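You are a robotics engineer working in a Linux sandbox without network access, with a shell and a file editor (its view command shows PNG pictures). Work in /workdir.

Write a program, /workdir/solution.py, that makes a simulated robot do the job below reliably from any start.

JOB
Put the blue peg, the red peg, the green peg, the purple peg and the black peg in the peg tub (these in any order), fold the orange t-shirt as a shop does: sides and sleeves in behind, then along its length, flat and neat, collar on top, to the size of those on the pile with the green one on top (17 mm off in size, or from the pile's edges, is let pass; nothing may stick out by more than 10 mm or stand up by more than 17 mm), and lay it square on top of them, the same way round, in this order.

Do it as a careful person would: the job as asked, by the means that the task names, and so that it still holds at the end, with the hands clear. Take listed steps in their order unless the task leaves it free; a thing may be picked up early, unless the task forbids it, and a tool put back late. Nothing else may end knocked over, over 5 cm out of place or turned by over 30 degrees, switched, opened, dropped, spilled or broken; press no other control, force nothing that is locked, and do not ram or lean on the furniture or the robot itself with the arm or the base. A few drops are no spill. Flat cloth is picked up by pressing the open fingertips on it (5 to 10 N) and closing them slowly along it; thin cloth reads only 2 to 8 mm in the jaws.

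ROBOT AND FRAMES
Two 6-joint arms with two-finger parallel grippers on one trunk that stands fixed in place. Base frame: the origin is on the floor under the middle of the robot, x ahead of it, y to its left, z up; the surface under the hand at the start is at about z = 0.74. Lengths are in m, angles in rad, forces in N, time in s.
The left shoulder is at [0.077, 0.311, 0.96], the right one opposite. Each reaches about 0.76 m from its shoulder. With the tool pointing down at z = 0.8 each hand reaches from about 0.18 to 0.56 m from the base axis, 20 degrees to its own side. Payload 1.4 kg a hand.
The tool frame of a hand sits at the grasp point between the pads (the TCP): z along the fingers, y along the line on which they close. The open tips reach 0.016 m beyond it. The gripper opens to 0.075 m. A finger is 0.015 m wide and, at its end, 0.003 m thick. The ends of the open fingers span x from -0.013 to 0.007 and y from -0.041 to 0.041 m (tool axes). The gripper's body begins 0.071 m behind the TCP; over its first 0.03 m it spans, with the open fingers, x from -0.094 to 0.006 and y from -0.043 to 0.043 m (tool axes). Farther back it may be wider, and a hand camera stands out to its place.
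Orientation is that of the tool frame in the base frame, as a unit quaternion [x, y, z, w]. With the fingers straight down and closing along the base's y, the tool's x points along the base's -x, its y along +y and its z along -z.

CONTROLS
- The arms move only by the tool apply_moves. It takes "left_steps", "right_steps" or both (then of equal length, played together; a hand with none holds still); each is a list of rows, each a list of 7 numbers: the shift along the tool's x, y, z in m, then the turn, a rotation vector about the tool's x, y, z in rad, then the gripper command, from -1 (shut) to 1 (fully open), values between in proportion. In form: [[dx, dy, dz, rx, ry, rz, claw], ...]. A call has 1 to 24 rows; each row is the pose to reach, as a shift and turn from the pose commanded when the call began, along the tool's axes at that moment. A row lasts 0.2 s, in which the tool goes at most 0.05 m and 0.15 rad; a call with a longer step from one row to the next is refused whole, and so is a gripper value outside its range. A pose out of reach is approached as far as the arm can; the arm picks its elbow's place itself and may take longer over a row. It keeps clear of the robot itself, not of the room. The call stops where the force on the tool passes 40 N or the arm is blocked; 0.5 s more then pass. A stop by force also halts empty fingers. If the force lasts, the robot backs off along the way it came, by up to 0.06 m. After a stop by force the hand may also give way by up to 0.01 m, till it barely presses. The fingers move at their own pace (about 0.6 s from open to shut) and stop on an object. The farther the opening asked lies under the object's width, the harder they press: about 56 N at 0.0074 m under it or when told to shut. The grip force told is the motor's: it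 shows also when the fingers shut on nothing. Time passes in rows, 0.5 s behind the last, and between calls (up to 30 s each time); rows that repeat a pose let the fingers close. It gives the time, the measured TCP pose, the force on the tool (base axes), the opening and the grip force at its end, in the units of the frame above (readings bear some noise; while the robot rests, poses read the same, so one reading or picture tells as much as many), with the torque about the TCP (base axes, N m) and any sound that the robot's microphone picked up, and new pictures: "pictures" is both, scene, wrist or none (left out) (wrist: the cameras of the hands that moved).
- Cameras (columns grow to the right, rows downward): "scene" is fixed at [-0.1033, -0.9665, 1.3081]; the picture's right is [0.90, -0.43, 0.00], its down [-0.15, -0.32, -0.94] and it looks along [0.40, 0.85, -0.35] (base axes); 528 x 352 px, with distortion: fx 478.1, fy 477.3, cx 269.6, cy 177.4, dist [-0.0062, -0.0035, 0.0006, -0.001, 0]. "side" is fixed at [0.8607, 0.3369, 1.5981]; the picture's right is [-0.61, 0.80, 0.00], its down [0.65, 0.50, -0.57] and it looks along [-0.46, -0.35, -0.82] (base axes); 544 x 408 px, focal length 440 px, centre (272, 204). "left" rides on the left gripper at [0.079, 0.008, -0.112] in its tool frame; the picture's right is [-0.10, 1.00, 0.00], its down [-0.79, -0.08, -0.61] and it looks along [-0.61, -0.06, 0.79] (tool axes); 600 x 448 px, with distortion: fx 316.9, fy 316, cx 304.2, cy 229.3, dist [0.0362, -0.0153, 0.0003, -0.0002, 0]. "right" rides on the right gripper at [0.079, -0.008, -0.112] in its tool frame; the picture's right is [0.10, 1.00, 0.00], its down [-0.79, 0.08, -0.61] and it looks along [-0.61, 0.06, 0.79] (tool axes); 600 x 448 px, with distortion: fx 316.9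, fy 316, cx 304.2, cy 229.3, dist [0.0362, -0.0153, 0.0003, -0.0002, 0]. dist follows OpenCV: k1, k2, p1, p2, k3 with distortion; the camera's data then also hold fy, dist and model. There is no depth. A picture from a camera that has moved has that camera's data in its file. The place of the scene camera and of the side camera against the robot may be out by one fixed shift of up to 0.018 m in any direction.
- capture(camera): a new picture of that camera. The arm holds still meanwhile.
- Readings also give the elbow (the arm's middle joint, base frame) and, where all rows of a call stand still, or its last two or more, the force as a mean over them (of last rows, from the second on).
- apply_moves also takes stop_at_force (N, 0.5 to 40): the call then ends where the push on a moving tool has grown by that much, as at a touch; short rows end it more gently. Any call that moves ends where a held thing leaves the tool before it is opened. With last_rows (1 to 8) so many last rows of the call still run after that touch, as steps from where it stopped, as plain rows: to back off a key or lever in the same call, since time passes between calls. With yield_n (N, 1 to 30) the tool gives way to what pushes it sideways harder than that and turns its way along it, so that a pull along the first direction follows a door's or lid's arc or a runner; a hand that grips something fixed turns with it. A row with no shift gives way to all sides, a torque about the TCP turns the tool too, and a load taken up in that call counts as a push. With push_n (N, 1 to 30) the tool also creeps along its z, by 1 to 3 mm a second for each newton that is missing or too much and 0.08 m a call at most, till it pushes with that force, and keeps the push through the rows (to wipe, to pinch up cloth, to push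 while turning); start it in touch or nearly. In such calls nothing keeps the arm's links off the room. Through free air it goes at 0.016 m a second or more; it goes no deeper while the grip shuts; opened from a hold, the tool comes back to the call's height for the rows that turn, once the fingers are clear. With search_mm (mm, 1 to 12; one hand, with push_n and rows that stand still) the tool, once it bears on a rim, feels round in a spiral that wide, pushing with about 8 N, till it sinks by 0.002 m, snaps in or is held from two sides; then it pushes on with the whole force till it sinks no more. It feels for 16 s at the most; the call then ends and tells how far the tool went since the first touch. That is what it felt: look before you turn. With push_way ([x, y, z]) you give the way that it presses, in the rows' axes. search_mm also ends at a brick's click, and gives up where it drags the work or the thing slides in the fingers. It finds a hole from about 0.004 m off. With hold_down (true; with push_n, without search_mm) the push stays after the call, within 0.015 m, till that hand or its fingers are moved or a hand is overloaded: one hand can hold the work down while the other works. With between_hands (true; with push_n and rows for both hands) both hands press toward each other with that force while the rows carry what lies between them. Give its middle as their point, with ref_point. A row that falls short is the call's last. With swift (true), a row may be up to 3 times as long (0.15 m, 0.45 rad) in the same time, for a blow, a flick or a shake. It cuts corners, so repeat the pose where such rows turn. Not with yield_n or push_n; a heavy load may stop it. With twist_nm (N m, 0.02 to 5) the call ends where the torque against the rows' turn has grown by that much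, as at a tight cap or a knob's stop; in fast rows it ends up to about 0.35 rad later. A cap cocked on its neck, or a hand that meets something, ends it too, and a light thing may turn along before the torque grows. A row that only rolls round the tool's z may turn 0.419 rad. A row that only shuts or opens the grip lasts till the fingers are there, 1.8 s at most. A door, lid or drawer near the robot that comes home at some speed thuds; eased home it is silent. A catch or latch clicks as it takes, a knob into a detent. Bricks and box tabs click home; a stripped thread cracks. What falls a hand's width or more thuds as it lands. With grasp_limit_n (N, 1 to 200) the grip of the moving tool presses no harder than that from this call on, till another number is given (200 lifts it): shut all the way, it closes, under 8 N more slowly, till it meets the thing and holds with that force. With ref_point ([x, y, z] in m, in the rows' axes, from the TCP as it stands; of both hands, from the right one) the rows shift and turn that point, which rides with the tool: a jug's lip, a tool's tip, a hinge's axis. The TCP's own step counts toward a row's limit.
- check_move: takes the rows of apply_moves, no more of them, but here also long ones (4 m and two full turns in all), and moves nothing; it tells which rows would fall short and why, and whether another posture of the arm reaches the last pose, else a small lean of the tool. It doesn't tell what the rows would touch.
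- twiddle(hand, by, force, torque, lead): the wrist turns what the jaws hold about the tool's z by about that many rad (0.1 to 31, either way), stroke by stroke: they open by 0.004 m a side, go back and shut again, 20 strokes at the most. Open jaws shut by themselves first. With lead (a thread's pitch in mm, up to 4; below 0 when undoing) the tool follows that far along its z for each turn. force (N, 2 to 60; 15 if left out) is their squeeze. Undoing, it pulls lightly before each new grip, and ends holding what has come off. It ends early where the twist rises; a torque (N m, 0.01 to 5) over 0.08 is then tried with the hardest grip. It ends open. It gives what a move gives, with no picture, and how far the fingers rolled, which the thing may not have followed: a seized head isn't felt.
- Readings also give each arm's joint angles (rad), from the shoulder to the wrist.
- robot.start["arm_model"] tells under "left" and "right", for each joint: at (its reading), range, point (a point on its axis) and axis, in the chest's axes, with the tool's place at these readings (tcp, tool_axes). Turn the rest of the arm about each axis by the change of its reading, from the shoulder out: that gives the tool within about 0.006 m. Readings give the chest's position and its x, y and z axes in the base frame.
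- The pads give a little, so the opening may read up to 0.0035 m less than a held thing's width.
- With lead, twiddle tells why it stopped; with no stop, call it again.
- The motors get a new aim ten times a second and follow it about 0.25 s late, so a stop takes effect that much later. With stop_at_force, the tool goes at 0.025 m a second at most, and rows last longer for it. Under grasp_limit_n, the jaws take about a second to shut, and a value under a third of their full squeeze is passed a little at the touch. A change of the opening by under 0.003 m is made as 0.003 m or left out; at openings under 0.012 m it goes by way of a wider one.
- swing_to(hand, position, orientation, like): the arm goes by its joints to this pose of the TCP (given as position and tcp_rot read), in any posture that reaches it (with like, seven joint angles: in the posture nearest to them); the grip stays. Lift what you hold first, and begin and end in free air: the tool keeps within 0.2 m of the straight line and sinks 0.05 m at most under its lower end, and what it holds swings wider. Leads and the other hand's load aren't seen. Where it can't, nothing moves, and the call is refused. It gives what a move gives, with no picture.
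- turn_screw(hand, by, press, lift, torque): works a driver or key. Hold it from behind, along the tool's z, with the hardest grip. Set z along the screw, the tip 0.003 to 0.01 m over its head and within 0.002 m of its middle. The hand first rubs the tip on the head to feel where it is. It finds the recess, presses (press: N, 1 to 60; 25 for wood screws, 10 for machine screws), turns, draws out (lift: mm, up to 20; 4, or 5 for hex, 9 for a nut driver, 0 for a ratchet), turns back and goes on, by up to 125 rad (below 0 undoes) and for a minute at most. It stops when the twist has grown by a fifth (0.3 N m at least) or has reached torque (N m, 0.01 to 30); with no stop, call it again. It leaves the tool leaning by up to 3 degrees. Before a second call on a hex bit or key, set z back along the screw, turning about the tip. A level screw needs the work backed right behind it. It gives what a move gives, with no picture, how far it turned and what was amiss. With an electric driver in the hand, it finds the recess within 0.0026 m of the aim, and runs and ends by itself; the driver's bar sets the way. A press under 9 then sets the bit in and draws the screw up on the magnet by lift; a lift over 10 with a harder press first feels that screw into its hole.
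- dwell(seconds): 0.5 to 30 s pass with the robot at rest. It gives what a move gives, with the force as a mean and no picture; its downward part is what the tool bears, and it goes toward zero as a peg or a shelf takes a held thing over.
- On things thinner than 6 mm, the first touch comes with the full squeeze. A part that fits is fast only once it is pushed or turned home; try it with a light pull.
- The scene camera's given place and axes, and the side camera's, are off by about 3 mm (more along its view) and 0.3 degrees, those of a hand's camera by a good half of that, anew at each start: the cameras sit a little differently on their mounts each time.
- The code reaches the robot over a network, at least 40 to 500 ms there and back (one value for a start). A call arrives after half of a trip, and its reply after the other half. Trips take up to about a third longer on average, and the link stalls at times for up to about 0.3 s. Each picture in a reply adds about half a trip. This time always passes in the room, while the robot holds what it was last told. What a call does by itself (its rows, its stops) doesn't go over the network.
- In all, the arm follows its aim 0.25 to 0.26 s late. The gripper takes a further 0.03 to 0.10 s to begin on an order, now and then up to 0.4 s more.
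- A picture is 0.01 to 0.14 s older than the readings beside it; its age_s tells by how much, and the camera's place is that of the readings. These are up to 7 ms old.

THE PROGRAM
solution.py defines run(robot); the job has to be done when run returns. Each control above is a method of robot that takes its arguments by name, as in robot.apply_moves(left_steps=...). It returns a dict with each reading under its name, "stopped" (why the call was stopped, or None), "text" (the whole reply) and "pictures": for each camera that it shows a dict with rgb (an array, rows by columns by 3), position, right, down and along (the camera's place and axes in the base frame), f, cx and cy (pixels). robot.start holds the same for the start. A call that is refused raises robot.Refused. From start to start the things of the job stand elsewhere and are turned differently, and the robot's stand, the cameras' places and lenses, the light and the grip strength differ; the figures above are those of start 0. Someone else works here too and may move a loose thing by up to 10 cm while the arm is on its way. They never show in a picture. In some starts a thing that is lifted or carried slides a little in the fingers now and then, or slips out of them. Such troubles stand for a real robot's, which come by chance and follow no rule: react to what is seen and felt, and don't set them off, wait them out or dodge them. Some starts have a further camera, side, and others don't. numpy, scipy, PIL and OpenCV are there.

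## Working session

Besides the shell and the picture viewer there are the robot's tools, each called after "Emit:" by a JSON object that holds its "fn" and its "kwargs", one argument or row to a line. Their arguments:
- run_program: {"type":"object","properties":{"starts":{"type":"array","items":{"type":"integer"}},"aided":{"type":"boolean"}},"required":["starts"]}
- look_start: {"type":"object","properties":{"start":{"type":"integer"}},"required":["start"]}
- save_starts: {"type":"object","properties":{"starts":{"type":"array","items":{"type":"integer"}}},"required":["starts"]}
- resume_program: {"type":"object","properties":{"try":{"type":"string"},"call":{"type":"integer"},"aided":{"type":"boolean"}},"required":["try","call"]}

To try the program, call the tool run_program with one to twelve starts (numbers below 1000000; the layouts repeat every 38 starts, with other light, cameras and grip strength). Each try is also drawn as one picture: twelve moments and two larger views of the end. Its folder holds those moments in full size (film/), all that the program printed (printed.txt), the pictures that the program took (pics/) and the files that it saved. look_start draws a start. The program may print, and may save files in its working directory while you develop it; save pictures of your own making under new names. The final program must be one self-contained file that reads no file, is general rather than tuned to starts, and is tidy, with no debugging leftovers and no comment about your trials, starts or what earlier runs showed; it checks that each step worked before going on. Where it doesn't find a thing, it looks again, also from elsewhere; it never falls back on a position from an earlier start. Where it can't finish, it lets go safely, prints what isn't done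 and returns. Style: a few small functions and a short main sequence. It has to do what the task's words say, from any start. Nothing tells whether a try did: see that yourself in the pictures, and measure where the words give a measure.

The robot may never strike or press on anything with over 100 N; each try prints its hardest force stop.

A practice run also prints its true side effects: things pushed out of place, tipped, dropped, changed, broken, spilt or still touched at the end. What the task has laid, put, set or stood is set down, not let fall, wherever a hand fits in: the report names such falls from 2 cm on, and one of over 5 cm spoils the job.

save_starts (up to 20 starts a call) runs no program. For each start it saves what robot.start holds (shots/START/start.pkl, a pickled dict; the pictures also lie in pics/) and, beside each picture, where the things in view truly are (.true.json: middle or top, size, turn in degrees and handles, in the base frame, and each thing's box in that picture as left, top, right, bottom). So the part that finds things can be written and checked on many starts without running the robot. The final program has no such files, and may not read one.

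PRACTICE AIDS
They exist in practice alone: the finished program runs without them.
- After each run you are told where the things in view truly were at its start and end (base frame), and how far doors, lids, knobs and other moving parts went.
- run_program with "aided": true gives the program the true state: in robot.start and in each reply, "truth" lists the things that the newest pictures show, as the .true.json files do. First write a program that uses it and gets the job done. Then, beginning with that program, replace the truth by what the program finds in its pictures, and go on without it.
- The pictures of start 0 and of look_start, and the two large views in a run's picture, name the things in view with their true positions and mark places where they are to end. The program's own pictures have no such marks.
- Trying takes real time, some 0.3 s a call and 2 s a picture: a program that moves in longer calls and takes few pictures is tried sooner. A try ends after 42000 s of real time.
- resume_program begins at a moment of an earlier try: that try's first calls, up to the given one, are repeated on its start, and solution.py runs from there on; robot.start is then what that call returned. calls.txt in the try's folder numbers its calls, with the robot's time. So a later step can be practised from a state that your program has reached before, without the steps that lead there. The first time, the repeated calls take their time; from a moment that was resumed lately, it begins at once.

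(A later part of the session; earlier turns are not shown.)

Emit:
{"fn": "resume_program", "kwargs": {
  "try": "008_start1",
  "call": 2
}}

```text
start 1: the program ran to its end; ended at 5 s after 0 calls; force stops 0; side effects: none; picture: runs/010_start1/film.png
truly, at the start (base frame, m): blue peg middle [0.327, 0.371, 0.748], turned -19.0 degrees; peg tub top [0.584, 0.292, 0.744], turned 150.0 degrees; red peg middle [0.283, 0.116, 0.748], turned -11.0 degrees; green peg middle [0.274, 0.259, 0.748], turned -143.0 degrees; purple peg middle [0.438, 0.16, 0.748], turned -3.0 degrees; black peg middle [0.399, 0.219, 0.748], turned 12.0 degrees; orange t-shirt middle [0.469, -0.149, 0.742], its own corners (two of the hem, then the upper outer ends) [[0.241, -0.32, 0.742], [0.234, 0.013, 0.742], [0.579, 0.106, 0.743], [0.589, -0.399, 0.743]], the middle of its top edge [0.672, -0.145, 0.742], 100% lying open; peg tub middle [0.584, 0.292, 0.77], turned -120.0 degrees
truly, at the end (base frame, m): blue peg middle [0.327, 0.371, 0.748], turned -19.0 degrees; peg tub top [0.584, 0.292, 0.744], turned 150.0 degrees; red peg middle [0.283, 0.116, 0.748], turned -11.0 degrees; green peg middle [0.274, 0.259, 0.748], turned -143.0 degrees; purple peg middle [0.438, 0.16, 0.748], turned -3.0 degrees; black peg middle [0.399, 0.219, 0.748], turned 12.0 degrees; orange t-shirt middle [0.469, -0.149, 0.742], its own corners (two of the hem, then the upper outer ends) [[0.241, -0.32, 0.742], [0.234, 0.013, 0.742], [0.579, 0.106, 0.743], [0.589, -0.399, 0.743]], the middle of its top edge [0.672, -0.145, 0.742], 100% lying open; peg tub middle [0.584, 0.292, 0.77], turned -120.0 degrees; folded green t-shirt middle [0.418, -0.587, 0.771], turned -118.0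 degrees; folded cream t-shirt middle [0.416, -0.578, 0.75], turned -121.0 degrees
^^^^^^^^^^^^^^^^^^^^^^
  File "solution.py", line 102, in __init__
    self.white = table_colour(start["pictures"][name]["rgb"])
                              ~~~~~~~~~~~~~~~~~^^^^^^
KeyError: 'left'
```

```bash
cd /workdir; ls; ls dev runs src; cat build.sh; cat src/a_arm.py
```

```text
build.sh
dev
pics
runs
shots
solution.py
src
start0
dev:
a.png
b.png
base.py
c1.py
c2.py
c3.py
c4.py
c5.py
cal.pkl
cal.py
e1.py
e2.py
fake.py
geo.py
half.npy
hand_left.npy
hand_right.npy
harness.py
kin.py
kin0.py
lay.py
ld.py
lib0.py
mont.py
o.png
scene0.png
side0.png
side1.png
src_007
t1.py
t2.py
t3.py
t4.py
t5.py
t6.py
t7.py
x1.py
x2.py
x3.py
x4.py
x_common.py

runs:
003_start2
004_start2
005_start12
005_start16
005_start2
005_start24
005_start28
005_start9
006_start112
006_start150
006_start188
006_start226
006_start264
006_start302
006_start340
006_start36
006_start74
007_start10
007_start12
007_start13
007_start16
007_start17
007_start22
007_start24
007_start26
007_start27
007_start34
007_start6
007_start9
008_start0
008_start1
008_start11
008_start15
008_start17
008_start21
008_start23
008_start27
008_start28
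008_start30
008_start33
008_start35
009_start1
010_start1

src:
a_arm.py
b_see.py
c_cloth.py
c_pegs.py
cat src/a_arm.py src/b_see.py src/c_pegs.py $2 dev/harness.py dev/$1.py > solution.py
from functools import cached_property
from itertools import product

import cv2
import numpy as np
from scipy.optimize import least_squares
from scipy.spatial.transform import Rotation

rad = np.radians
UP = np.array([0.0, 0.0, 1.0])
TABLE = 0.74
TRAVEL = 0.85                                   # fingertips at this height clear everything on the table
OPEN = 0.075
TIP = np.array([-0.003, 0.0, 0.016])            # middle of the fingertips, from the TCP
EYE = np.array([0.082, 0.0, -0.128])            # hand camera, from the fingertips
WRIST = np.array([-0.041, 0.0, -0.1823])        # where the last two axes meet, from the fingertips
HAND = np.array([EYE, [0.045, 0, -0.14], WRIST, [0, 0.055, -0.1], [0, -0.055, -0.1], [-0.08, 0.04, -0.1], [-0.08, -0.04, -0.1]])
BULK = np.array([0.028, 0.015, 0.045, 0.018, 0.018, 0.018, 0.018])     # radii of balls round the hand's points
LINKS = 0.264, 0.2522, 0.0739                   # upper arm, forearm and wrist
CROOK = 0.2402                                  # the elbow's reading when the arm is straight
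JOINTS = [0, 1, 3, 4, 5, 6]                     # the readings that belong to real joints
DEAD_BAND = rad([0.3, 1.25, 1.05, 1.25, 0.75, 1.05])   # how far friction makes each joint trail
STIFFNESS = np.array([80.0, 80.0, 80.0, 10.0, 10.0, 10.0])


class Failed(Exception):
    """A step that cannot be finished."""


# ---------------------------------------------------------------- geometry

def rot(v):
    return cv2.Rodrigues(np.asarray(v, float))[0]


def rotvec(R):
    return Rotation.from_matrix(R).as_rotvec()


def heading(a):
    return np.array([np.cos(a), np.sin(a), 0.0])


def angle(v):
    return np.arctan2(v[1], v[0])


def wrap(a, period=2 * np.pi):
    return (a + period / 2) % period - period / 2


def at(p, z):
    return np.array([p[0], p[1], z])


def blend(R0, R1, share):
    return R0 @ rot(share * rotvec(R0.T @ R1))


def pointing(yaw, tilt=0.0, side=0.0, spin=0.0):
    """Fingers down, closing across the heading yaw. Tilt swings the tips along it, side to its left,
    and spin turns the hand to the left about its fingers."""
    return rot(yaw * UP) @ rot([side, 0, 0]) @ rot([0, -tilt, 0]) @ rot(spin * UP) @ np.diag([-1.0, 1.0, -1.0])


def placed(pose, points, z=TABLE):
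    """Points given in the frame of a pose (x, y, yaw), in the base frame."""
    points = np.asarray(points, float)
    return at(pose, z) + points[..., :1] * heading(pose[2]) + points[..., 1:2] * heading(pose[2] + np.pi / 2)


def local(pose, points):
    """Base points in the frame of a pose: along its heading, and to the left of it."""
    d = np.asarray(points)[..., :2] - np.asarray(pose[:2])
    return np.stack([d @ heading(pose[2])[:2], d @ heading(pose[2] + np.pi / 2)[:2]], -1)


def box_distance(points, pose, size, top):
    """How far points are from a box that stands on the table."""
    beyond = np.c_[np.abs(local(pose, points)) - np.asarray(size) / 2, points[:, 2] - top]
    return np.linalg.norm(np.maximum(beyond, 0), axis=1)


# ---------------------------------------------------------------- arms

class Arm:
    """Kinematics and planning of one arm. Poses are those of the fingertips; planned steps wait in a queue."""

    def __init__(self, start, name, obstacles):
        model, chest = start["arm_model"][name], np.array(start["chest position"])
        self.name, self.obstacles = name, obstacles
        self.home = np.array(model["at"])[JOINTS]
        self.limits = np.array(model["range"])[JOINTS]
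        self.limits[2] = 0.3, 2.9
        self.points = np.array(model["point"])[JOINTS] + chest
        self.axes = np.array(model["axis"])[JOINTS]
        self.axes /= np.linalg.norm(self.axes, axis=1, keepdims=True)
        self.tcp = np.array(model["tcp"]) + chest
        self.frame = Rotation.from_matrix(np.array(model["tool_axes"]).T).as_matrix()
        self.errors, self.shift = np.zeros(15), np.zeros(3)
        self.usual = self.solve(at(self.points[0] + [0.36, 0, 0], TABLE), pointing(0))
        self.white = table_colour(start["pictures"][name]["rgb"])
        self.read(start)
        self.sync()
        self.gap = OPEN

    def read(self, reply):
        self.q = np.array(reply[self.name + "_joint angles"])[JOINTS]
        self.opening = reply[self.name + "_opening"]
        self.reading = (np.array(reply[self.name + "_position"]),
                        Rotation.from_quat(reply[self.name + "_tcp_rot"]).as_matrix())

    def sync(self):
        """Plans on from where the arm is, as the robot does after a stop."""
        self.command, self.aim, self.wanted = self.reading, self.q, self.q
        self.trail, self.bias, self.queue = np.zeros(6), np.zeros(6), []

    def correct(self, errors):
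        """Takes joint offsets (6), the camera's mount (6) and the fingertips' error in the usual posture (3)."""
        self.errors = errors
        self.shift = self.chain(self.usual)[0] - self.chain(self.usual + errors[:6])[0] + errors[12:]

    def chain(self, q):
        """Fingertip position and orientation as the robot reckons them, and how each joint raises the tips."""
        R, t, points, axes = np.eye(3), np.zeros(3), np.empty((6, 3)), np.empty((6, 3))
        for j in range(6):
            points[j], axes[j] = R @ self.points[j] + t, R @ self.axes[j]
            turn = rot(self.axes[j] * (q[j] - self.home[j]))
            t = t + R @ (self.points[j] - turn @ self.points[j])
            R = R @ turn
        tip = R @ (self.tcp + self.frame @ TIP) + t
        return tip, R @ self.frame, axes[:, 0] * (tip - points)[:, 1] - axes[:, 1] * (tip - points)[:, 0]

    def corrected(self, q):
        tip, R, _ = self.chain(q + self.errors[:6])
        return tip + self.shift, R

    def pose(self):
        return self.corrected(self.q)

    def goal(self):
        return self.corrected(self.aim)

    def bearing(self, p):
        return angle(np.asarray(p)[:2] - self.points[0, :2])

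    def span(self, p):
        return np.linalg.norm(np.asarray(p)[:2] - self.points[0, :2])

    def solve(self, p, R, margin=0.03):
        """Joint angles for a pose, or None if it is out of reach."""
        wrist, (upper, fore, last) = p - self.shift + R @ WRIST, LINKS
        waist = self.bearing(wrist)
        R = rot(-waist * UP) @ R
        pitch, sway = np.arctan2(R[0, 2], R[2, 2]) % (2 * np.pi), -np.arcsin(R[1, 2])
        out = self.span(wrist) - self.span(self.points[1]) - last * np.sin(pitch)
        up = wrist[2] - self.points[1, 2] - last * np.cos(pitch)
        elbow = np.arccos(np.clip((out ** 2 + up ** 2 - upper ** 2 - fore ** 2) / (2 * upper * fore), -1, 1))
        shoulder = np.arctan2(out, up) - np.arctan2(fore * np.sin(elbow), upper + fore * np.cos(elbow))
        roll = angle((rot([0, pitch, 0]) @ rot([sway, 0, 0])).T @ R[:, 0])
        waist, sway, roll = np.sign(self.axes[0, 2]) * np.array([waist, sway, roll])
        q = np.array([waist, shoulder, elbow + CROOK, pitch - shoulder - elbow - CROOK, sway + np.pi / 2, roll]) - self.errors[:6]
        inside = (q > self.limits[:, 0] + margin) & (q < self.limits[:, 1] - margin)
        return q if inside.all() and elbow > 4 * margin else None

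    def clear(self, p, R):
        """Whether the hand's body and camera keep off the table, the trunk and the known things."""
        balls = p + HAND @ R.T
        gaps = [box_distance(balls, *box) for box in self.obstacles.values()]
        return (np.min([balls[:, 2] - TABLE, *gaps], 0) > BULK).all()

    def reaches(self, p, R):
        return self.solve(p, R, margin=0.08) is not None and self.clear(p, R)

    def step(self, p, R, gap=None, press=0.0):
        q = self.solve(p, R)
        if q is None:
            raise Failed(f"the place {np.round(p, 2)} is out of the {self.name} arm's reach")
        self.aim = q
        return self.stay(1, gap, press)

    def stay(self, count=1, gap=None, press=0.0):
        self.gap = self.gap if gap is None else gap
        self.queue += [(self.aim, self.gap, press)] * count
        return self

    def line(self, p, R=None, gap=None, press=0.0, pace=0.03):
        """Plans a straight line from the last planned pose."""
        p0, R0 = self.goal()
        turn = rotvec(R0.T @ (R0 if R is None else R))
        count = int(max(np.linalg.norm(p - p0) / pace, np.linalg.norm(turn) / 0.11) - 0.01) + 1
        for s in np.arange(1, count + 1) / count:
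            self.step(p0 + s * (p - p0), R0 @ rot(s * turn), gap, press)
        return self

    def swing(self, p, R, gap=None, pace=0.04):
        """Plans a way through joint space that neither sags nor comes near the trunk."""
        q0, q1, p0 = self.aim, self.solve(p, R), self.goal()[0]
        if q1 is None:
            return self.step(p, R)
        self.bias = np.zeros(6)
        count = int(max(np.linalg.norm(p - p0), np.abs(q1 - q0).max() * 0.3) / pace) + 1
        for s in np.arange(1, count) / count:
            self.aim = q0 + s * (q1 - q0)
            tip, frame = self.goal()
            tip[2] = max(tip[2], p0[2] + s * (p[2] - p0[2]))
            places = [tip + out * heading(self.bearing(tip)) for out in np.arange(0, 0.15, 0.005)]
            places = [c for c in places if self.clear(c, frame)][:1]
            if places and self.solve(places[0], frame) is not None:
                self.aim = self.solve(places[0], frame)
            self.stay(1, gap)
        return self.step(p, R, gap)

    def above(self, p, R):
        """A place over p at travelling height, drawn back or out as far as the arm needs."""
        places = [at(p, max(p[2], TRAVEL)) + out * heading(self.bearing(p)) for out in sorted(np.arange(-0.1, 0.1, 0.01), key=abs)]
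        return next((c for c in places if self.reaches(c, R)), p)

    def trim(self):
        """Changes the joints' lead so that those that came to rest off their aim go on to it, or back."""
        error, lead = self.aim - self.q, DEAD_BAND * self.trail + self.bias
        pull = self.aim + lead - self.q
        off = np.abs(error) > rad([0.1, 0.15, 0.15, 0.3, 0.3, 0.6])
        lead = np.where(off, np.where(error * pull > 0, lead + error, -0.6 * pull), lead)
        self.trail = np.where(off, np.sign(error), self.trail)
        self.bias = np.clip(lead - DEAD_BAND * self.trail, -rad(2), rad(2))
        return self.stay()

    def order(self, q, gap, press):
        """The TCP command for a step; it leads the joints by their friction and adds the wanted downward push."""
        self.trail = np.clip(self.trail + (q - self.wanted) / rad(0.25), -1, 1)
        self.wanted = q
        lead = DEAD_BAND * self.trail + self.bias - press * self.chain(q)[2] / STIFFNESS
        tip, R, _ = self.chain(np.clip(q + lead, self.limits[:, 0] + 0.005, self.limits[:, 1] - 0.005))
        return tip - R @ TIP, R, 2 * gap / OPEN - 1


class Rig:
    """Both arms and their cameras."""

    def __init__(self, robot):
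        self.robot = robot
        self.obstacles = {"trunk": ((0, 0, 0), (0.28, 0.9), 1.05)}
        self.left, self.right = self.arms = [Arm(robot.start, name, self.obstacles) for name in ("left", "right")]

    def read(self, reply):
        for arm in self.arms:
            arm.read(reply)
        return reply

    def rows(self, arms):
        """Empties the arms' queues into rows of commands, one for each arm, that are short enough to play."""
        rows = [[(*arm.command, None) for arm in arms]]
        for i in range(max(len(arm.queue) for arm in arms)):
            pairs = [(last, arm.order(*arm.queue[min(i, len(arm.queue) - 1)])) for arm, last in zip(arms, rows[-1])]
            count = 1 + int(max(max(np.linalg.norm(b[0] - a[0]) / 0.049, np.linalg.norm(rotvec(a[1].T @ b[1])) / 0.148)
                                for a, b in pairs))
            for s in np.arange(1, count + 1) / count:
                rows.append([(a[0] + s * (b[0] - a[0]), blend(a[1], b[1], s), b[2]) for a, b in pairs])
        for arm in arms:
            arm.queue = []
        return rows[1:]

    def play(self):
        """Plays what is planned for both arms together; tells whether it ran to its end."""
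        arms = [arm for arm in self.arms if arm.queue]
        rows = self.rows(arms) if arms else []
        while rows:
            part, rows, call = rows[:24], rows[24:], {}
            for k, arm in enumerate(arms):
                p0, R0 = arm.command
                call[arm.name + "_steps"] = [[*(R0.T @ (p - p0)).tolist(), *rotvec(R0.T @ R).tolist(), float(claw)]
                                             for p, R, claw in (row[k] for row in part)]
                arm.command = part[-1][k][:2]
            if self.read(self.robot.apply_moves(**call))["stopped"]:
                for arm in arms:
                    arm.sync()
                return False
        return True

    def settle(self, *arms, within=0.002):
        """Plays the plan and works off what friction has left of the way, with the hands in free air."""
        done = self.play()
        for _ in range(3):
            for arm in arms:
                if done and np.linalg.norm(arm.pose()[0] - arm.goal()[0]) > within:
                    arm.trim()
            done = done and self.play()
        return done

    def go(self, arm, p, R, gap=None):
        """Takes the hand to a pose by a way that clears the things on the table."""
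        if arm.goal()[0][2] < TRAVEL - 0.01:
            arm.line(arm.above(*arm.goal()), pace=0.04)
        arm.swing(arm.above(p, R), R, gap)
        if p[2] < TRAVEL:
            arm.line(p)
        return self.play() and np.linalg.norm(arm.pose()[0] - p) < 0.03

    def park(self, arm):
        self.go(arm, np.array([0.28, arm.points[0, 1] * 1.4, 1.0]), pointing(0, rad(5)), OPEN)

    def look(self, arm):
        return Picture(self.robot.capture(camera=arm.name)["pictures"][arm.name], arm)

    def overlook(self, arm, target, height, yaw):
        """A picture of a place from as straight above as the arm can, the picture's down about along yaw."""
        out = arm.bearing(target)
        for back, share in sorted(product(np.arange(-0.2, 0.5, 0.025), (0, 0.3, 0.6)), key=lambda w: abs(w[0]) + 0.2 * w[1]):
            R = rot(-np.arctan2(back, height) * heading(out + np.pi / 2)) @ pointing(yaw + share * wrap(out - yaw), rad(-22))
            p = at(target, TABLE + height) - back * heading(out) - R @ EYE
            if arm.reaches(p, R):
                self.go(arm, p, R)
                break
        return self.look(arm)
```

```bash
cd /workdir; cat src/b_see.py
```

```text
# ---------------------------------------------------------------- seeing

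def table_colour(rgb, known=None):
    """The colour of the bright plain surfaces in a picture, or the known one if it shows few of them."""
    pixels = rgb[::3, ::3].reshape(-1, 3).astype(np.float32) + 1
    plain = pixels[(pixels.min(1) > 0.66 * pixels.max(1)) & (pixels.mean(1) > (60 if known is None else 0.6 * known.mean()))]
    if known is not None and len(plain) < 0.1 * len(pixels):
        return known
    return np.median(plain[plain.sum(1) > 0.85 * np.percentile(plain.sum(1), 90)], 0)


class Picture:
    """A picture of a hand camera. Its place follows the arm's calibration."""

    def __init__(self, data, arm):
        self.arm, self.q = arm, arm.q
        self.colour = cv2.GaussianBlur(data["rgb"].astype(np.float32), (0, 0), 0.8) / table_colour(data["rgb"], arm.white)
        self.K = np.array([[data["f"], 0, data["cx"]], [0, data.get("fy", data["f"]), data["cy"]], [0, 0, 1.0]])
        self.dist = np.array(data.get("dist", np.zeros(5)), float)
        tip, R = arm.chain(self.q)[:2]
        self.mount = R.T @ (data["position"] - tip), R.T @ np.array([data["right"], data["down"], data["along"]]).T

    def place(self):
        tip, R = self.arm.corrected(self.q)[:2]
        return tip + R @ (self.mount[0] + self.arm.errors[6:9]), R @ rot(self.arm.errors[9:12]) @ self.mount[1]

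    def rays(self, pixels):
        if not len(pixels):
            return np.zeros((0, 3))
        flat = cv2.undistortPoints(np.asarray(pixels, float).reshape(-1, 1, 2), self.K, self.dist)[:, 0]
        rays = np.c_[flat, np.ones(len(flat))]
        return rays / np.linalg.norm(rays, axis=1, keepdims=True)

    def ground(self, pixels, z):
        """Where the pixels' rays meet the height z."""
        c, R = self.place()
        d = self.rays(pixels) @ R.T
        return c + d * ((z - c[2]) / np.minimum(d[:, 2], -1e-3))[:, None]

    def sample(self, image, points):
        """An image's values at a grid of base points; NaN where these are not seen."""
        c, R = self.place()
        seen = (points - c) @ R
        flat = seen[..., :2] / np.maximum(seen[..., 2:], 1e-4)
        r2 = np.minimum((flat ** 2).sum(-1, keepdims=True), 3)
        xy = flat * (1 + self.dist[0] * r2 + self.dist[1] * r2 ** 2) * self.K.diagonal()[:2] + self.K[:2, 2]
        xy = np.clip(xy, -9, 2000).astype(np.float32)
        return cv2.remap(np.where(self.hidden, np.nan, image).astype(np.float32), xy[..., 0], xy[..., 1],
                         cv2.INTER_LINEAR, borderValue=np.nan)

    @cached_property
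    def dark(self):
        _, saturation, value = self.hsv
        return (value < 0.2) | ((value < 0.38) & (saturation < 0.45))

    @cached_property
    def hidden(self):
        """The robot's own dark parts and the picture's border."""
        labels = cv2.connectedComponents(self.dark.astype(np.uint8))[1]
        own = np.isin(labels, labels[-1][labels[-1] > 0]).astype(np.uint8)
        own[[0, -1]] = own[:, [0, -1]] = 1
        return cv2.dilate(own, np.ones((7, 7))) > 0

    @cached_property
    def hsv(self):
        return np.moveaxis(cv2.cvtColor(self.colour, cv2.COLOR_RGB2HSV), -1, 0)

    def mask(self, name):
        hue, saturation, value = self.hsv
        if name == "black":
            found = self.dark & (saturation < 0.6) & ~self.hidden
        else:
            middle, reach, least = HUES[name]
            found = (np.abs(wrap(hue - middle, 360)) < reach) & (saturation > least) & (saturation * value > 0.09)
        return cv2.morphologyEx(found.astype(np.uint8), cv2.MORPH_OPEN, np.ones((3, 3)))

    def blobs(self, name, least=100):
        """For each patch of a colour, the pixels of its outline that are seen steeply and not hidden."""
        found, across = [], np.arange(-4, 5.01, 0.5)
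        for c in cv2.findContours(self.mask(name), cv2.RETR_EXTERNAL, cv2.CHAIN_APPROX_NONE)[0]:
            if cv2.contourArea(c) < least:
                continue
            t = (np.roll(c, -3, 0) - np.roll(c, 3, 0))[:, 0]
            keep = ~self.hidden[c[:, 0, 1], c[:, 0, 0]] & t.any(1)
            keep &= (self.rays(c[:, 0]) @ self.place()[1].T)[:, 2] < -0.4
            if keep.sum() < 12:
                continue
            c, n = c[keep, 0], (np.c_[-t[:, 1], t[:, 0]] / np.linalg.norm(t + 1e-6, axis=1, keepdims=True))[keep]
            xy = (c[:, None] + n[:, None] * across[:, None]).astype(np.float32)
            v = cv2.remap(self.colour, xy[..., 0], xy[..., 1], cv2.INTER_LINEAR, borderMode=cv2.BORDER_REPLICATE)
            if name != "black":
                v = v - v.mean(2, keepdims=True)
            step = v[:, :1] - v[:, -1:]
            share = np.clip(((v - v[:, -1:]) * step).sum(2) / ((step ** 2).sum(2) + 1e-6), 0, 1)
            found.append(c + n * (across[0] - 0.25 + 0.5 * share.sum(1, keepdims=True)))
        return found

    @cached_property
    def cloth(self):
        """The outline of the orange shirt, as pixels."""
        return np.vstack([np.zeros((0, 2))] + self.blobs("orange", 1500))


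HUES = {"orange": (23, 11, 0.5), "yellow": (52, 14, 0.5), "green": (135, 45, 0.2),
        "red": (355, 14, 0.5), "blue": (215, 28, 0.4), "purple": (280, 32, 0.3)}


CORNERS = np.array([[0.5, 0.5], [0.5, -0.5], [-0.5, -0.5], [-0.5, 0.5]])
PEG, TUB, RIM = np.array([0.076, 0.022]), np.array([0.123, 0.123]), TABLE + 0.06


def hull(pixels):
    """Those of an outline's pixels that lie on its convex hull."""
    return pixels[nearest_side(pixels, cv2.convexHull(pixels.astype(np.float32))[:, 0])[1] < 1.5]


def fit_box(pic, pixels, heights, size=None):
    """Pose (x, y, yaw along its length) and size of a box that fills an outline between some heights."""
    layers = np.array([pic.ground(pixels, z)[:, :2] for z in heights])
    (x, y), sides, turn = cv2.minAreaRect((layers.mean(0) * 1000).astype(np.float32))
    guess = np.array([x / 1000, y / 1000, rad(turn + 90 * (sides[0] < sides[1])), max(sides) / 1000, min(sides) / 1000])

    def misfit(v):
        return (np.abs(local(v, layers)) - (v[3:] if size is None else np.array(size)) / 2).max(2).min(0)

    best = guess
    for scale in (0.006, 0.0015):
        best = least_squares(lambda v: np.r_[misfit(v), (v - guess) * [0.05, 0.05, 0, 0.05, 0.05]], best, loss="cauchy", f_scale=scale,
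                             x_scale=[1, 1, 10, 1, 1]).x
    return best[:3], best[3:], np.median(np.abs(misfit(best)))


# The shirt's outline as it lies open: distance from the hem, and from the middle line.
HALF = np.array([[0.0, 0.166], [0.267, 0.166], [0.2505, 0.2045], [0.3444, 0.2615], [0.4028, 0.1653],
                 [0.4424, 0.0674], [0.4536, 0.0543], [0.4428, 0.0311], [0.439, 0.0]])
OUTLINE = np.vstack([HALF, HALF[-2::-1] * [1, -1]])
CLOTH = TABLE + 0.002


def match_shirt(pics):
    """The rough pose (middle of the hem, heading to the collar) of the open shirt, and how well it fits."""
    cell = 0.005
    grid = np.stack(np.meshgrid(np.arange(-0.1, 1.2, cell), np.arange(-1.0, 0.6, cell), [CLOTH], indexing="ij"), -1)[:, :, 0]
    seen = np.sign(np.nansum([p.sample(2.0 * p.mask("orange") - 1, grid) for p in pics], 0)).astype(np.float32)
    best = 0, None
    for yaw in rad(np.arange(-40, 41, 4)):
        inside = np.zeros((160, 160), np.uint8)
        cv2.fillPoly(inside, [np.int32(placed((0.2, 0.4, yaw), OUTLINE)[:, 1::-1] / cell)], 1)
        template = 2.0 * inside - cv2.dilate(inside, np.ones((17, 17)))
        _, score, _, (col, row) = cv2.minMaxLoc(cv2.matchTemplate(seen, template.astype(np.float32), cv2.TM_CCORR))
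        if score / np.abs(template).sum() > best[0]:
            best = score / np.abs(template).sum(), np.r_[grid[row, col, :2] + [0.2, 0.4], yaw]
    return best[::-1]


def nearest_side(points, polygon):
    """For each point, the index of the nearest side of a polygon and the distance to it."""
    d = np.roll(polygon, -1, 0) - polygon
    t = np.clip(((points[:, None] - polygon) * d).sum(2) / (d * d).sum(1), 0, 1)
    gap = np.linalg.norm(points[:, None] - polygon - t[..., None] * d, axis=2)
    return gap.argmin(1), gap.min(1)


def fit_shirt(pics, shirt, arm=None, beyond=-1.0):
    """Fits the shirt's pose to its outline left of `beyond`; with an arm, also that arm's errors."""
    spread = np.r_[rad([1.0, 0.8, 1.3, 2.5, 2.0, 2.5]), [0.002] * 3, rad([0.3] * 3), [0.003] * 3]

    def misfit(x, views):
        if arm:
            arm.correct(x[3:])
        corners, out = placed(x[:3], OUTLINE, CLOTH), []
        for pic, rays, sides in views:
            c, R = pic.place()
            n = np.cross(corners - c, np.roll(corners, -1, 0) - c)
            out.append(pic.K[0, 0] * ((n / np.linalg.norm(n, axis=1, keepdims=True))[sides] * (rays @ R.T)).sum(1))
        return np.concatenate(out)

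    def cost(x, views, scale):
        e = misfit(x, views)
        return np.r_[0.3 * e / (1 + (e / scale) ** 2) ** 0.3, (x[:3] - shirt) / 0.1, x[3:] / spread[:len(x) - 3]]

    x = np.r_[shirt, arm.errors if arm else []]
    for scale in (20, 8, 3, 1.5, 1.5):
        views = []
        for pic in pics:
            points = local(x[:3], pic.ground(pic.cloth[::6], CLOTH))
            sides, gap = nearest_side(points, OUTLINE)
            keep = (gap < 0.06) & (points[:, 1] > beyond)
            views.append((pic, pic.rays(pic.cloth[::6][keep]), sides[keep]))
        if sum(len(v[1]) for v in views) < 30:
            raise Failed("too little of the shirt is seen")
        x = least_squares(cost, x, args=(views, scale), x_scale=0.01, max_nfev=6).x
    return x[:3], np.median(np.abs(misfit(x, views)))


def cloth_points(pics, frame, z=TABLE + 0.005):
    """The shirt's outline in some pictures, in a frame."""
    return local(frame, np.vstack([p.ground(p.cloth, z) for p in pics]))


def table_edge(pics, shirt):
    """How far the table goes on in front of the hem."""
    x = np.arange(-0.16, 0.0, 0.002)
    best = 0.1, 0.16
    for turn in rad(np.arange(-8, 9, 2)):
        grid = placed((*shirt[:2], shirt[2] + turn), np.stack(np.meshgrid(x, np.arange(-0.1, 0.1, 0.005)), -1))
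        light = np.vstack([p.sample(p.colour.mean(2), grid) for p in pics])
        step = np.ma.median(np.ma.masked_invalid(light[:, 3:] - light[:, :-3]), 0).filled(0)
        best = max(best, (step.max(), -x[step.argmax()] - 0.003))
    return best[1]


def see_pile(pic):
    """Pose (middle, heading to the collar) and size of the green shirt; its print lies away from the collar."""
    for pixels in sorted(pic.blobs("green", 1500), key=len, reverse=True):
        pose, size, error = fit_box(pic, pixels, TABLE + np.array([0.028, 0.036]))
        spots = np.stack(np.meshgrid(np.linspace(-0.4, 0.4, 60) * size[0], np.linspace(-0.35, 0.35, 30) * size[1]), -1)
        printed = pic.sample(pic.colour[..., 0] > 0.6, placed(pose, spots, TABLE + 0.04)) > 0.5
        if np.abs(size - [0.207, 0.176]).max() < 0.022 and error < 0.004 and printed.any():
            return np.r_[pose[:2], wrap(pose[2] + np.pi * (spots[printed, 0].mean() > 0))], size
    return None


def see_peg(pic, colour):
    """Pose (middle, heading along it) of a peg that lies on the table, or None."""
    found = []
    for pixels in pic.blobs(colour, 120):
        if np.ptp(pic.ground(pixels, TABLE), axis=0).max() < 0.13:
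            pose, size, error = fit_box(pic, hull(pixels), TABLE + np.array([0.002, 0.008, 0.015]))
            around = pic.sample(pic.hsv[2], placed(pose, CORNERS[None] * (PEG + 0.03)))
            if abs(size[0] - PEG[0]) < 0.016 and abs(size[1] - PEG[1]) < 0.011 and pose[0] > 0.13 and (around > 0.4).sum() > 1:
                found.append((np.abs(size - PEG).sum() + error, pose))
    return min(found, key=lambda f: f[0])[1] if found else None


def see_tub(pic):
    """Pose of the yellow tub, or None."""
    patches = [b for b in pic.blobs("yellow", 300) if np.ptp(pic.ground(b, RIM), axis=0).max() > 0.04]
    if patches:
        pixels = np.vstack(patches)[::2]
        pose, _, error = fit_box(pic, pixels, np.linspace(TABLE + 0.004, RIM, 7), TUB)
        if error < 0.003 and np.ptp(local(pose, pic.ground(pixels, RIM)), axis=0).min() > 0.09:
            return pose
    return None
```

```bash
cd /workdir; cat src/c_pegs.py; cat dev/harness.py; cat dev/x3.py; cat dev/x4.py
```

```text
# ---------------------------------------------------------------- finding the things

def find_shirt(rig):
    """The pose of the open shirt; its outline also serves to calibrate both arms."""
    pics = []
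    for place, yaw in (((0.42, -0.25), 90), ((0.45, -0.25), -70), ((0.45, 0.0), 70), ((0.55, -0.5), -90)):
        pics.append(rig.overlook(rig.right, place, 0.4, rad(yaw)))
        shirt, score = match_shirt(pics)
        if score > 0.55 and len(pics) > 1:
            break
    if score < 0.45:
        raise Failed("the orange t-shirt was not found")
    views = {rig.right: ((0.0, -0.12, 0.3, -80), (0.32, -0.22, 0.23, -10), (0.36, 0.15, 0.28, 30), (0.03, 0.12, 0.24, 50)),
             rig.left: ((0.22, 0.05, 0.4, -90), (0.03, 0.14, 0.23, -60), (0.32, 0.2, 0.24, -40), (0.25, 0.15, 0.35, 20),
                        (0.03, 0.1, 0.3, -130))}
    for arm in (rig.right, rig.left):
        pics = [pic for pic in pics if pic.arm is arm]
        pics += [rig.overlook(arm, placed(shirt, (u, v)), height, rad(yaw)) for u, v, height, yaw in views[arm]]
        fitted, error = fit_shirt(pics, shirt, arm)
        note(rig, "found", arm.name, fitted, "err", error, "offs", np.degrees(arm.errors[:6]), arm.errors[6:9], arm.errors[12:])
        shirt = fitted if arm is rig.right else shirt
        rig.park(arm)
    return shirt


def search(rig, arm, name, see, places):
    """Looks over one place after another, and then again from another side, till a thing is seen."""
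    for yaw, place in product((90, -30), places):
        found = see(rig.overlook(arm, place, 0.4, rad(yaw) * np.sign(arm.bearing(place) + 0.3)))
        if found is not None:
            return found
    raise Failed(f"the {name} was not found")


# ---------------------------------------------------------------- the pegs

COLOURS = ["blue", "red", "green", "purple", "black"]
SLOTS = [(-0.02, 0), (0.02, 0), (-0.015, 1), (0.015, 1), (0.0, 2)]      # off the tub's middle, and the layer
LEFT_PLACES = [(0.35, 0.12), (0.55, 0.15), (0.35, 0.35), (0.35, -0.1), (0.6, 0.35), (0.6, -0.1)]


def cheapest(options, fits, what):
    """The cheapest of some (cost, position, orientation) that fits."""
    for _, p, R in sorted(options, key=lambda o: o[0]):
        if fits(p, R):
            return p, R
    raise Failed(f"{what} is out of reach")


def tub_pose(arm, tub, slot, axis=None):
    """The hand's pose for setting a peg, whose axis in the hand is given, down in a slot of the tub."""
    fingers = np.array([[x, y * (0.016 + 0.28 * s), -s] for s in np.arange(0, 0.09, 0.01) for x in (0.009, -0.01 - 0.9 * s) for y in (-1, 1)])
    options, out = [], arm.bearing(tub)
    for turn, tilt, along, lift in product(rad(np.arange(-40, 41, 10)), rad(np.arange(0, 56, 5)), (0, 0.007, 0.014), (0, 0.008, 0.016, 0.03)):
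        R = pointing(out + turn, tilt)
        slant = 0.0 if axis is None else abs(R[2] @ axis)
        z = TABLE + 0.009 + 0.016 * slot[1] + slant * PEG[0] / 2 + lift
        options.append((lift + 0.03 * slant + 0.01 * abs(tilt - 0.3) + 0.005 * abs(turn) + 0.2 * along,
                        placed((*tub[:2], out + turn), (along, slot[0]), z), R))

    def fits(p, R):
        points = np.vstack([p + fingers @ R.T, p + np.outer([-1, 1], R[:, 0] * PEG[0] / 2 / np.linalg.norm(R[:2, 0]))])
        return np.abs(local(tub, points[points[:, 2] < RIM])).max(initial=0) < 0.055 and arm.reaches(p, R) and arm.reaches(at(p, RIM + 0.015) - 0.008 * at(R[:, 2], 0), R)

    return cheapest(options, fits, "the tub")


def peg_pose(arm, peg, tilt):
    """The hand's pose for taking a peg across its width, with about the given tilt."""
    options = [(abs(t - tilt) + 2 * abs(side) + 0.1 * abs(wrap(yaw - arm.bearing(peg))), at(peg, TABLE + 0.004), pointing(yaw, t, side))
               for yaw, t, side in product((peg[2], peg[2] + np.pi), rad(np.arange(-35, 41, 5)), rad(np.arange(-30, 31, 10)))]
    return cheapest(options, lambda p, R: arm.reaches(p, R) and arm.reaches(p + 0.024 * UP, R), "a peg")


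def take_peg(rig, arm, colour, peg, tilt):
    """Takes a peg after a close look; gives its axis in the hand, or None if it is not held."""
    for _ in range(3):
        R = peg_pose(arm, peg, tilt)[1]
        before, peg = peg, see_peg(rig.overlook(arm, peg, 0.235, angle(-R[:, 0])), colour)
        note(rig, colour, before, peg)
        if peg is None:
            return None
        if np.linalg.norm(peg[:2] - before[:2]) < 0.02:
            break
    p, R = peg_pose(arm, peg, tilt)
    rig.go(arm, p + 0.024 * UP, R, 0.046)
    rig.settle(arm, within=0.003)
    arm.line(p, pace=0.012).stay().stay(4, gap=0.0)
    rig.play()
    note(rig, "grip", arm=arm)
    arm.line(arm.goal()[0] + 0.025 * UP).line(arm.above(*arm.goal()))
    rig.play()
    return R.T @ heading(peg[2]) if 0.01 < arm.opening < 0.03 else None


def put_peg(rig, arm, tub, slot, axis):
    """Sets the held peg down in the tub; gives the tub's pose and whether the peg stayed in the hand till then."""
    for _ in range(3):
        before, tub = tub, see_tub(rig.overlook(arm, tub, 0.27, arm.bearing(tub)))
        note(rig, "tub", before, tub, arm=arm)
        if tub is None:
            tub = search(rig, arm, "peg tub", see_tub, [before, *LEFT_PLACES])
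        rig.obstacles["tub"] = tub, TUB, RIM
        if np.linalg.norm(tub[:2] - before[:2]) < 0.025:
            break
    p, R = tub_pose(arm, tub, slot, axis)
    over, mouth = arm.above(p, R), at(p, RIM + 0.015) - 0.008 * at(R[:, 2], 0)
    arm.swing(over, R).line(mouth)
    if arm.opening < 0.01 or not rig.settle(arm, within=0.003):
        return tub, False
    arm.line(p, pace=0.014).stay()
    rig.play()
    note(rig, "down", p, arm=arm)
    held = arm.opening > 0.01
    arm.stay(3, gap=max(arm.opening, 0.015) + 0.009).line(mouth, pace=0.02).line(over).stay(gap=OPEN)
    rig.play()
    return tub, held


def clear_pegs(rig):
    """Puts every peg that lies on the table in the tub."""
    arm = rig.left
    tub = search(rig, arm, "peg tub", see_tub, LEFT_PLACES[1:])
    rig.obstacles["tub"] = tub, TUB, RIM
    left, known = list(COLOURS), {}

    def see_pegs(pic):
        seen = {colour: see_peg(pic, colour) for colour in left}
        known.update({c: peg for c, peg in seen.items() if peg is not None and np.abs(local(tub, peg)).max() > 0.065})
        return known or None

    for _ in range(15):
        if not known:
            search(rig, arm, " and the ".join(f"{colour} peg" for colour in left), see_pegs, LEFT_PLACES)
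        colour = min(known, key=lambda c: np.linalg.norm(known[c][:2] - tub[:2]))
        slot = SLOTS[len(COLOURS) - len(left)]
        tilt = np.arccos(-tub_pose(arm, tub, slot)[1][2, 2])
        axis = take_peg(rig, arm, colour, known.pop(colour), tilt)
        if axis is not None:
            tub, held = put_peg(rig, arm, tub, slot, axis)
            if held:
                left.remove(colour)
        if not left:
            return
        if arm.gap < OPEN:
            arm.stay(3, gap=OPEN)
    raise Failed(f"not in the tub: {', '.join(left)}")


# ---------------------------------------------------------------- development harness
import os, pickle, time, traceback
np.set_printoptions(precision=4, suppress=True, linewidth=200)
T0 = time.time()
def say(*a):
    with open('dev.txt', 'a') as f:
        print('[%5.1f|%4.0f]' % (Spy.t, time.time() - T0), *[round(float(x), 4) if isinstance(x, (float, np.floating)) else x for x in a], file=f)
class Spy:
    t = 0.0
    def __init__(s, robot):
        s.r = robot; s.start = robot.start; s.Refused = robot.Refused; s.n = 0; s.log = []; s.truth = robot.start.get('truth'); s.last = robot.start
    def __getattr__(s, name):
        f = getattr(s.r, name)
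        def call(**kw):
            r = f(**kw); s.n += 1
            Spy.t = r.get('t', Spy.t); s.truth = r.get('truth', s.truth)
            if 'left_opening' in r: s.last = r
            if r.get('stopped'): say('STOPPED', s.n, r['stopped'][:70])
            s.log.append((name, dict(kw), {k: v for k, v in r.items() if k != 'pictures'}))
            return r
        return call
def start_no():
    import re
    m = re.search(r'start(\d+)', os.getcwd()); return int(m.group(1)) if m else 0
SNAP = [0]
def ortho(pic, z=0.745, x=(0.12, 0.84), y=(-0.9, 0.15), res=0.0015):
    X, Y = np.meshgrid(np.arange(x[1], x[0], -res), np.arange(y[1], y[0], -res), indexing='ij')
    G = np.stack([X, Y, np.full(X.shape, z)], -1)
    return np.nan_to_num(np.dstack([pic.sample(pic.colour[..., k], G) for k in (2, 1, 0)]) * 215).clip(0, 255).astype(np.uint8)
def keep(im, tag):
    SNAP[0] += 1; cv2.imwrite('s%02d_%s.jpg' % (SNAP[0], tag), im, [1, 93])
def note(rig, tag, *a, arm=None, snap=False, pics=()):
    r = rig.robot
    if arm:
        p, R = arm.pose(); g, G = arm.goal(); h = arm.name
        a += ('err', ((p - g) * 1000).round(1), 'tilt %.0f' % np.degrees(np.arccos(-R[2, 2])), 'Fz', r.last[h + '_contact_force'][2], 'open', arm.opening, 'grip', r.last[h + '_gripper_force'])
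    if pics and r.truth:
        a += tuple('top %.3f' % t['top_z'] for t in r.truth if 'orange' in t['name'])
    say('#%d' % r.n, tag, *a)
    if snap: keep(r.capture(camera=arm.name)['pictures'][arm.name]['rgb'][..., ::-1], tag)
    for p in pics: keep((p.colour[..., ::-1] * 215).clip(0, 255).astype(np.uint8), tag)
def run(robot):
    spy = Spy(robot)
    try:
        experiment(spy)
    except Exception:
        say(traceback.format_exc()[-700:]); print(traceback.format_exc()[-200:])
    finally:
        pickle.dump((robot.start, spy.log), open('log.pkl', 'wb'))

def probe(rig):
    arm=rig.left; rig.go(arm,np.array([0.34,0.12,0.86]),pointing(0))
    for yaw,tilt,z,y in ((0,0,0.745,0.3),(0,0,0.745,0.1),(0,-15,0.745,0.1),(-90,0,0.745,0.0),(-90,20,0.745,0.0),(-60,0,0.8,0.0),(-90,0,0.86,0.0),(0,0,0.93,0.1),(-90,0,1.0,0.0),(-150,0,0.745,0.0)):
        R=pointing(rad(yaw),rad(tilt)); p0,R0=arm.command; rows=[]; xs=np.arange(0.34,0.11,-0.01)
        for x in xs:
            p=np.array([x,y,z])-R@TIP; rows.append([*(R0.T@(p-p0)).tolist(),*rotvec(R0.T@R).tolist(),1.0])
        try: r=rig.robot.check_move(left_steps=rows); t=r['text']
        except Exception as e: t=repr(e)
        say(yaw,tilt,z,y,'mine',min([x for x in xs if arm.clear(np.array([x,y,z]),R)]),min([x for x in xs if arm.solve(np.array([x,y,z]),R) is not None] or [9]),t[:700])
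def experiment(robot):
    rig = Rig(robot)
    if start_no()%38==0: probe(rig)
    rig.park(rig.left)
    shirt = find_shirt(rig)
    if robot.start.get('truth'): say('true', [t['own_corners'] for t in robot.start['truth'] if 'orange' in t['name']])
    arm=rig.right
    for place,h,yaw in (((0.17,-0.42),0.42,-90),((0.0,0.0),0.35,-80),((0.0,-0.3),0.35,-80)):
        pic=rig.overlook(arm, placed(shirt, place), h, rad(yaw)); say('pile',see_pile(pic))
    rig.park(arm)
    clear_pegs(rig)
    note(rig,'end',pics=[rig.overlook(rig.left,rig.obstacles['tub'][0],0.35,-1.0)])

import re
def experiment(robot):
    rig=Rig(robot); arm=rig.left; rig.park(rig.right); rig.go(arm,np.array([0.36,0.12,0.9]),pointing(0))
    out=[]
    for yaw,tilt,y in ((0,0,0.1),(0,15,0.1),(0,30,0.1),(0,45,0.1),(0,-20,0.1),(-45,0,0.1),(-45,25,0.05),(-90,0,0.05),(-90,25,0.0),(-90,-22,0.05),(0,0,0.3),(0,-20,0.3),(-135,0,0.05)):
        R=pointing(rad(yaw),rad(tilt)); p0,R0=arm.command; res=[]
        for z in (0.745,0.77,0.8,0.83,0.86,0.9,0.94):
            xs=np.linspace(0.37,0.14,24)
            rows=[[*(R0.T@(np.array([x,y,z])-R@TIP-p0)).tolist(),*rotvec(R0.T@R).tolist(),1.0] for x in xs]
            t=robot.check_move(left_steps=rows)['text']; m=re.search(r'\(row (\d+): ([^;]*)',t)
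            res.append('%.2f%s'%(xs[int(m.group(1))-1],'' if 'body' in m.group(2) else '*') if m else ' -  ')
            out.append((yaw,tilt,y,z,xs[int(m.group(1))-1] if m else None,m and m.group(2)))
        print(yaw,tilt,y,*res)
    pickle.dump(out,open('probe.pkl','wb'))
```

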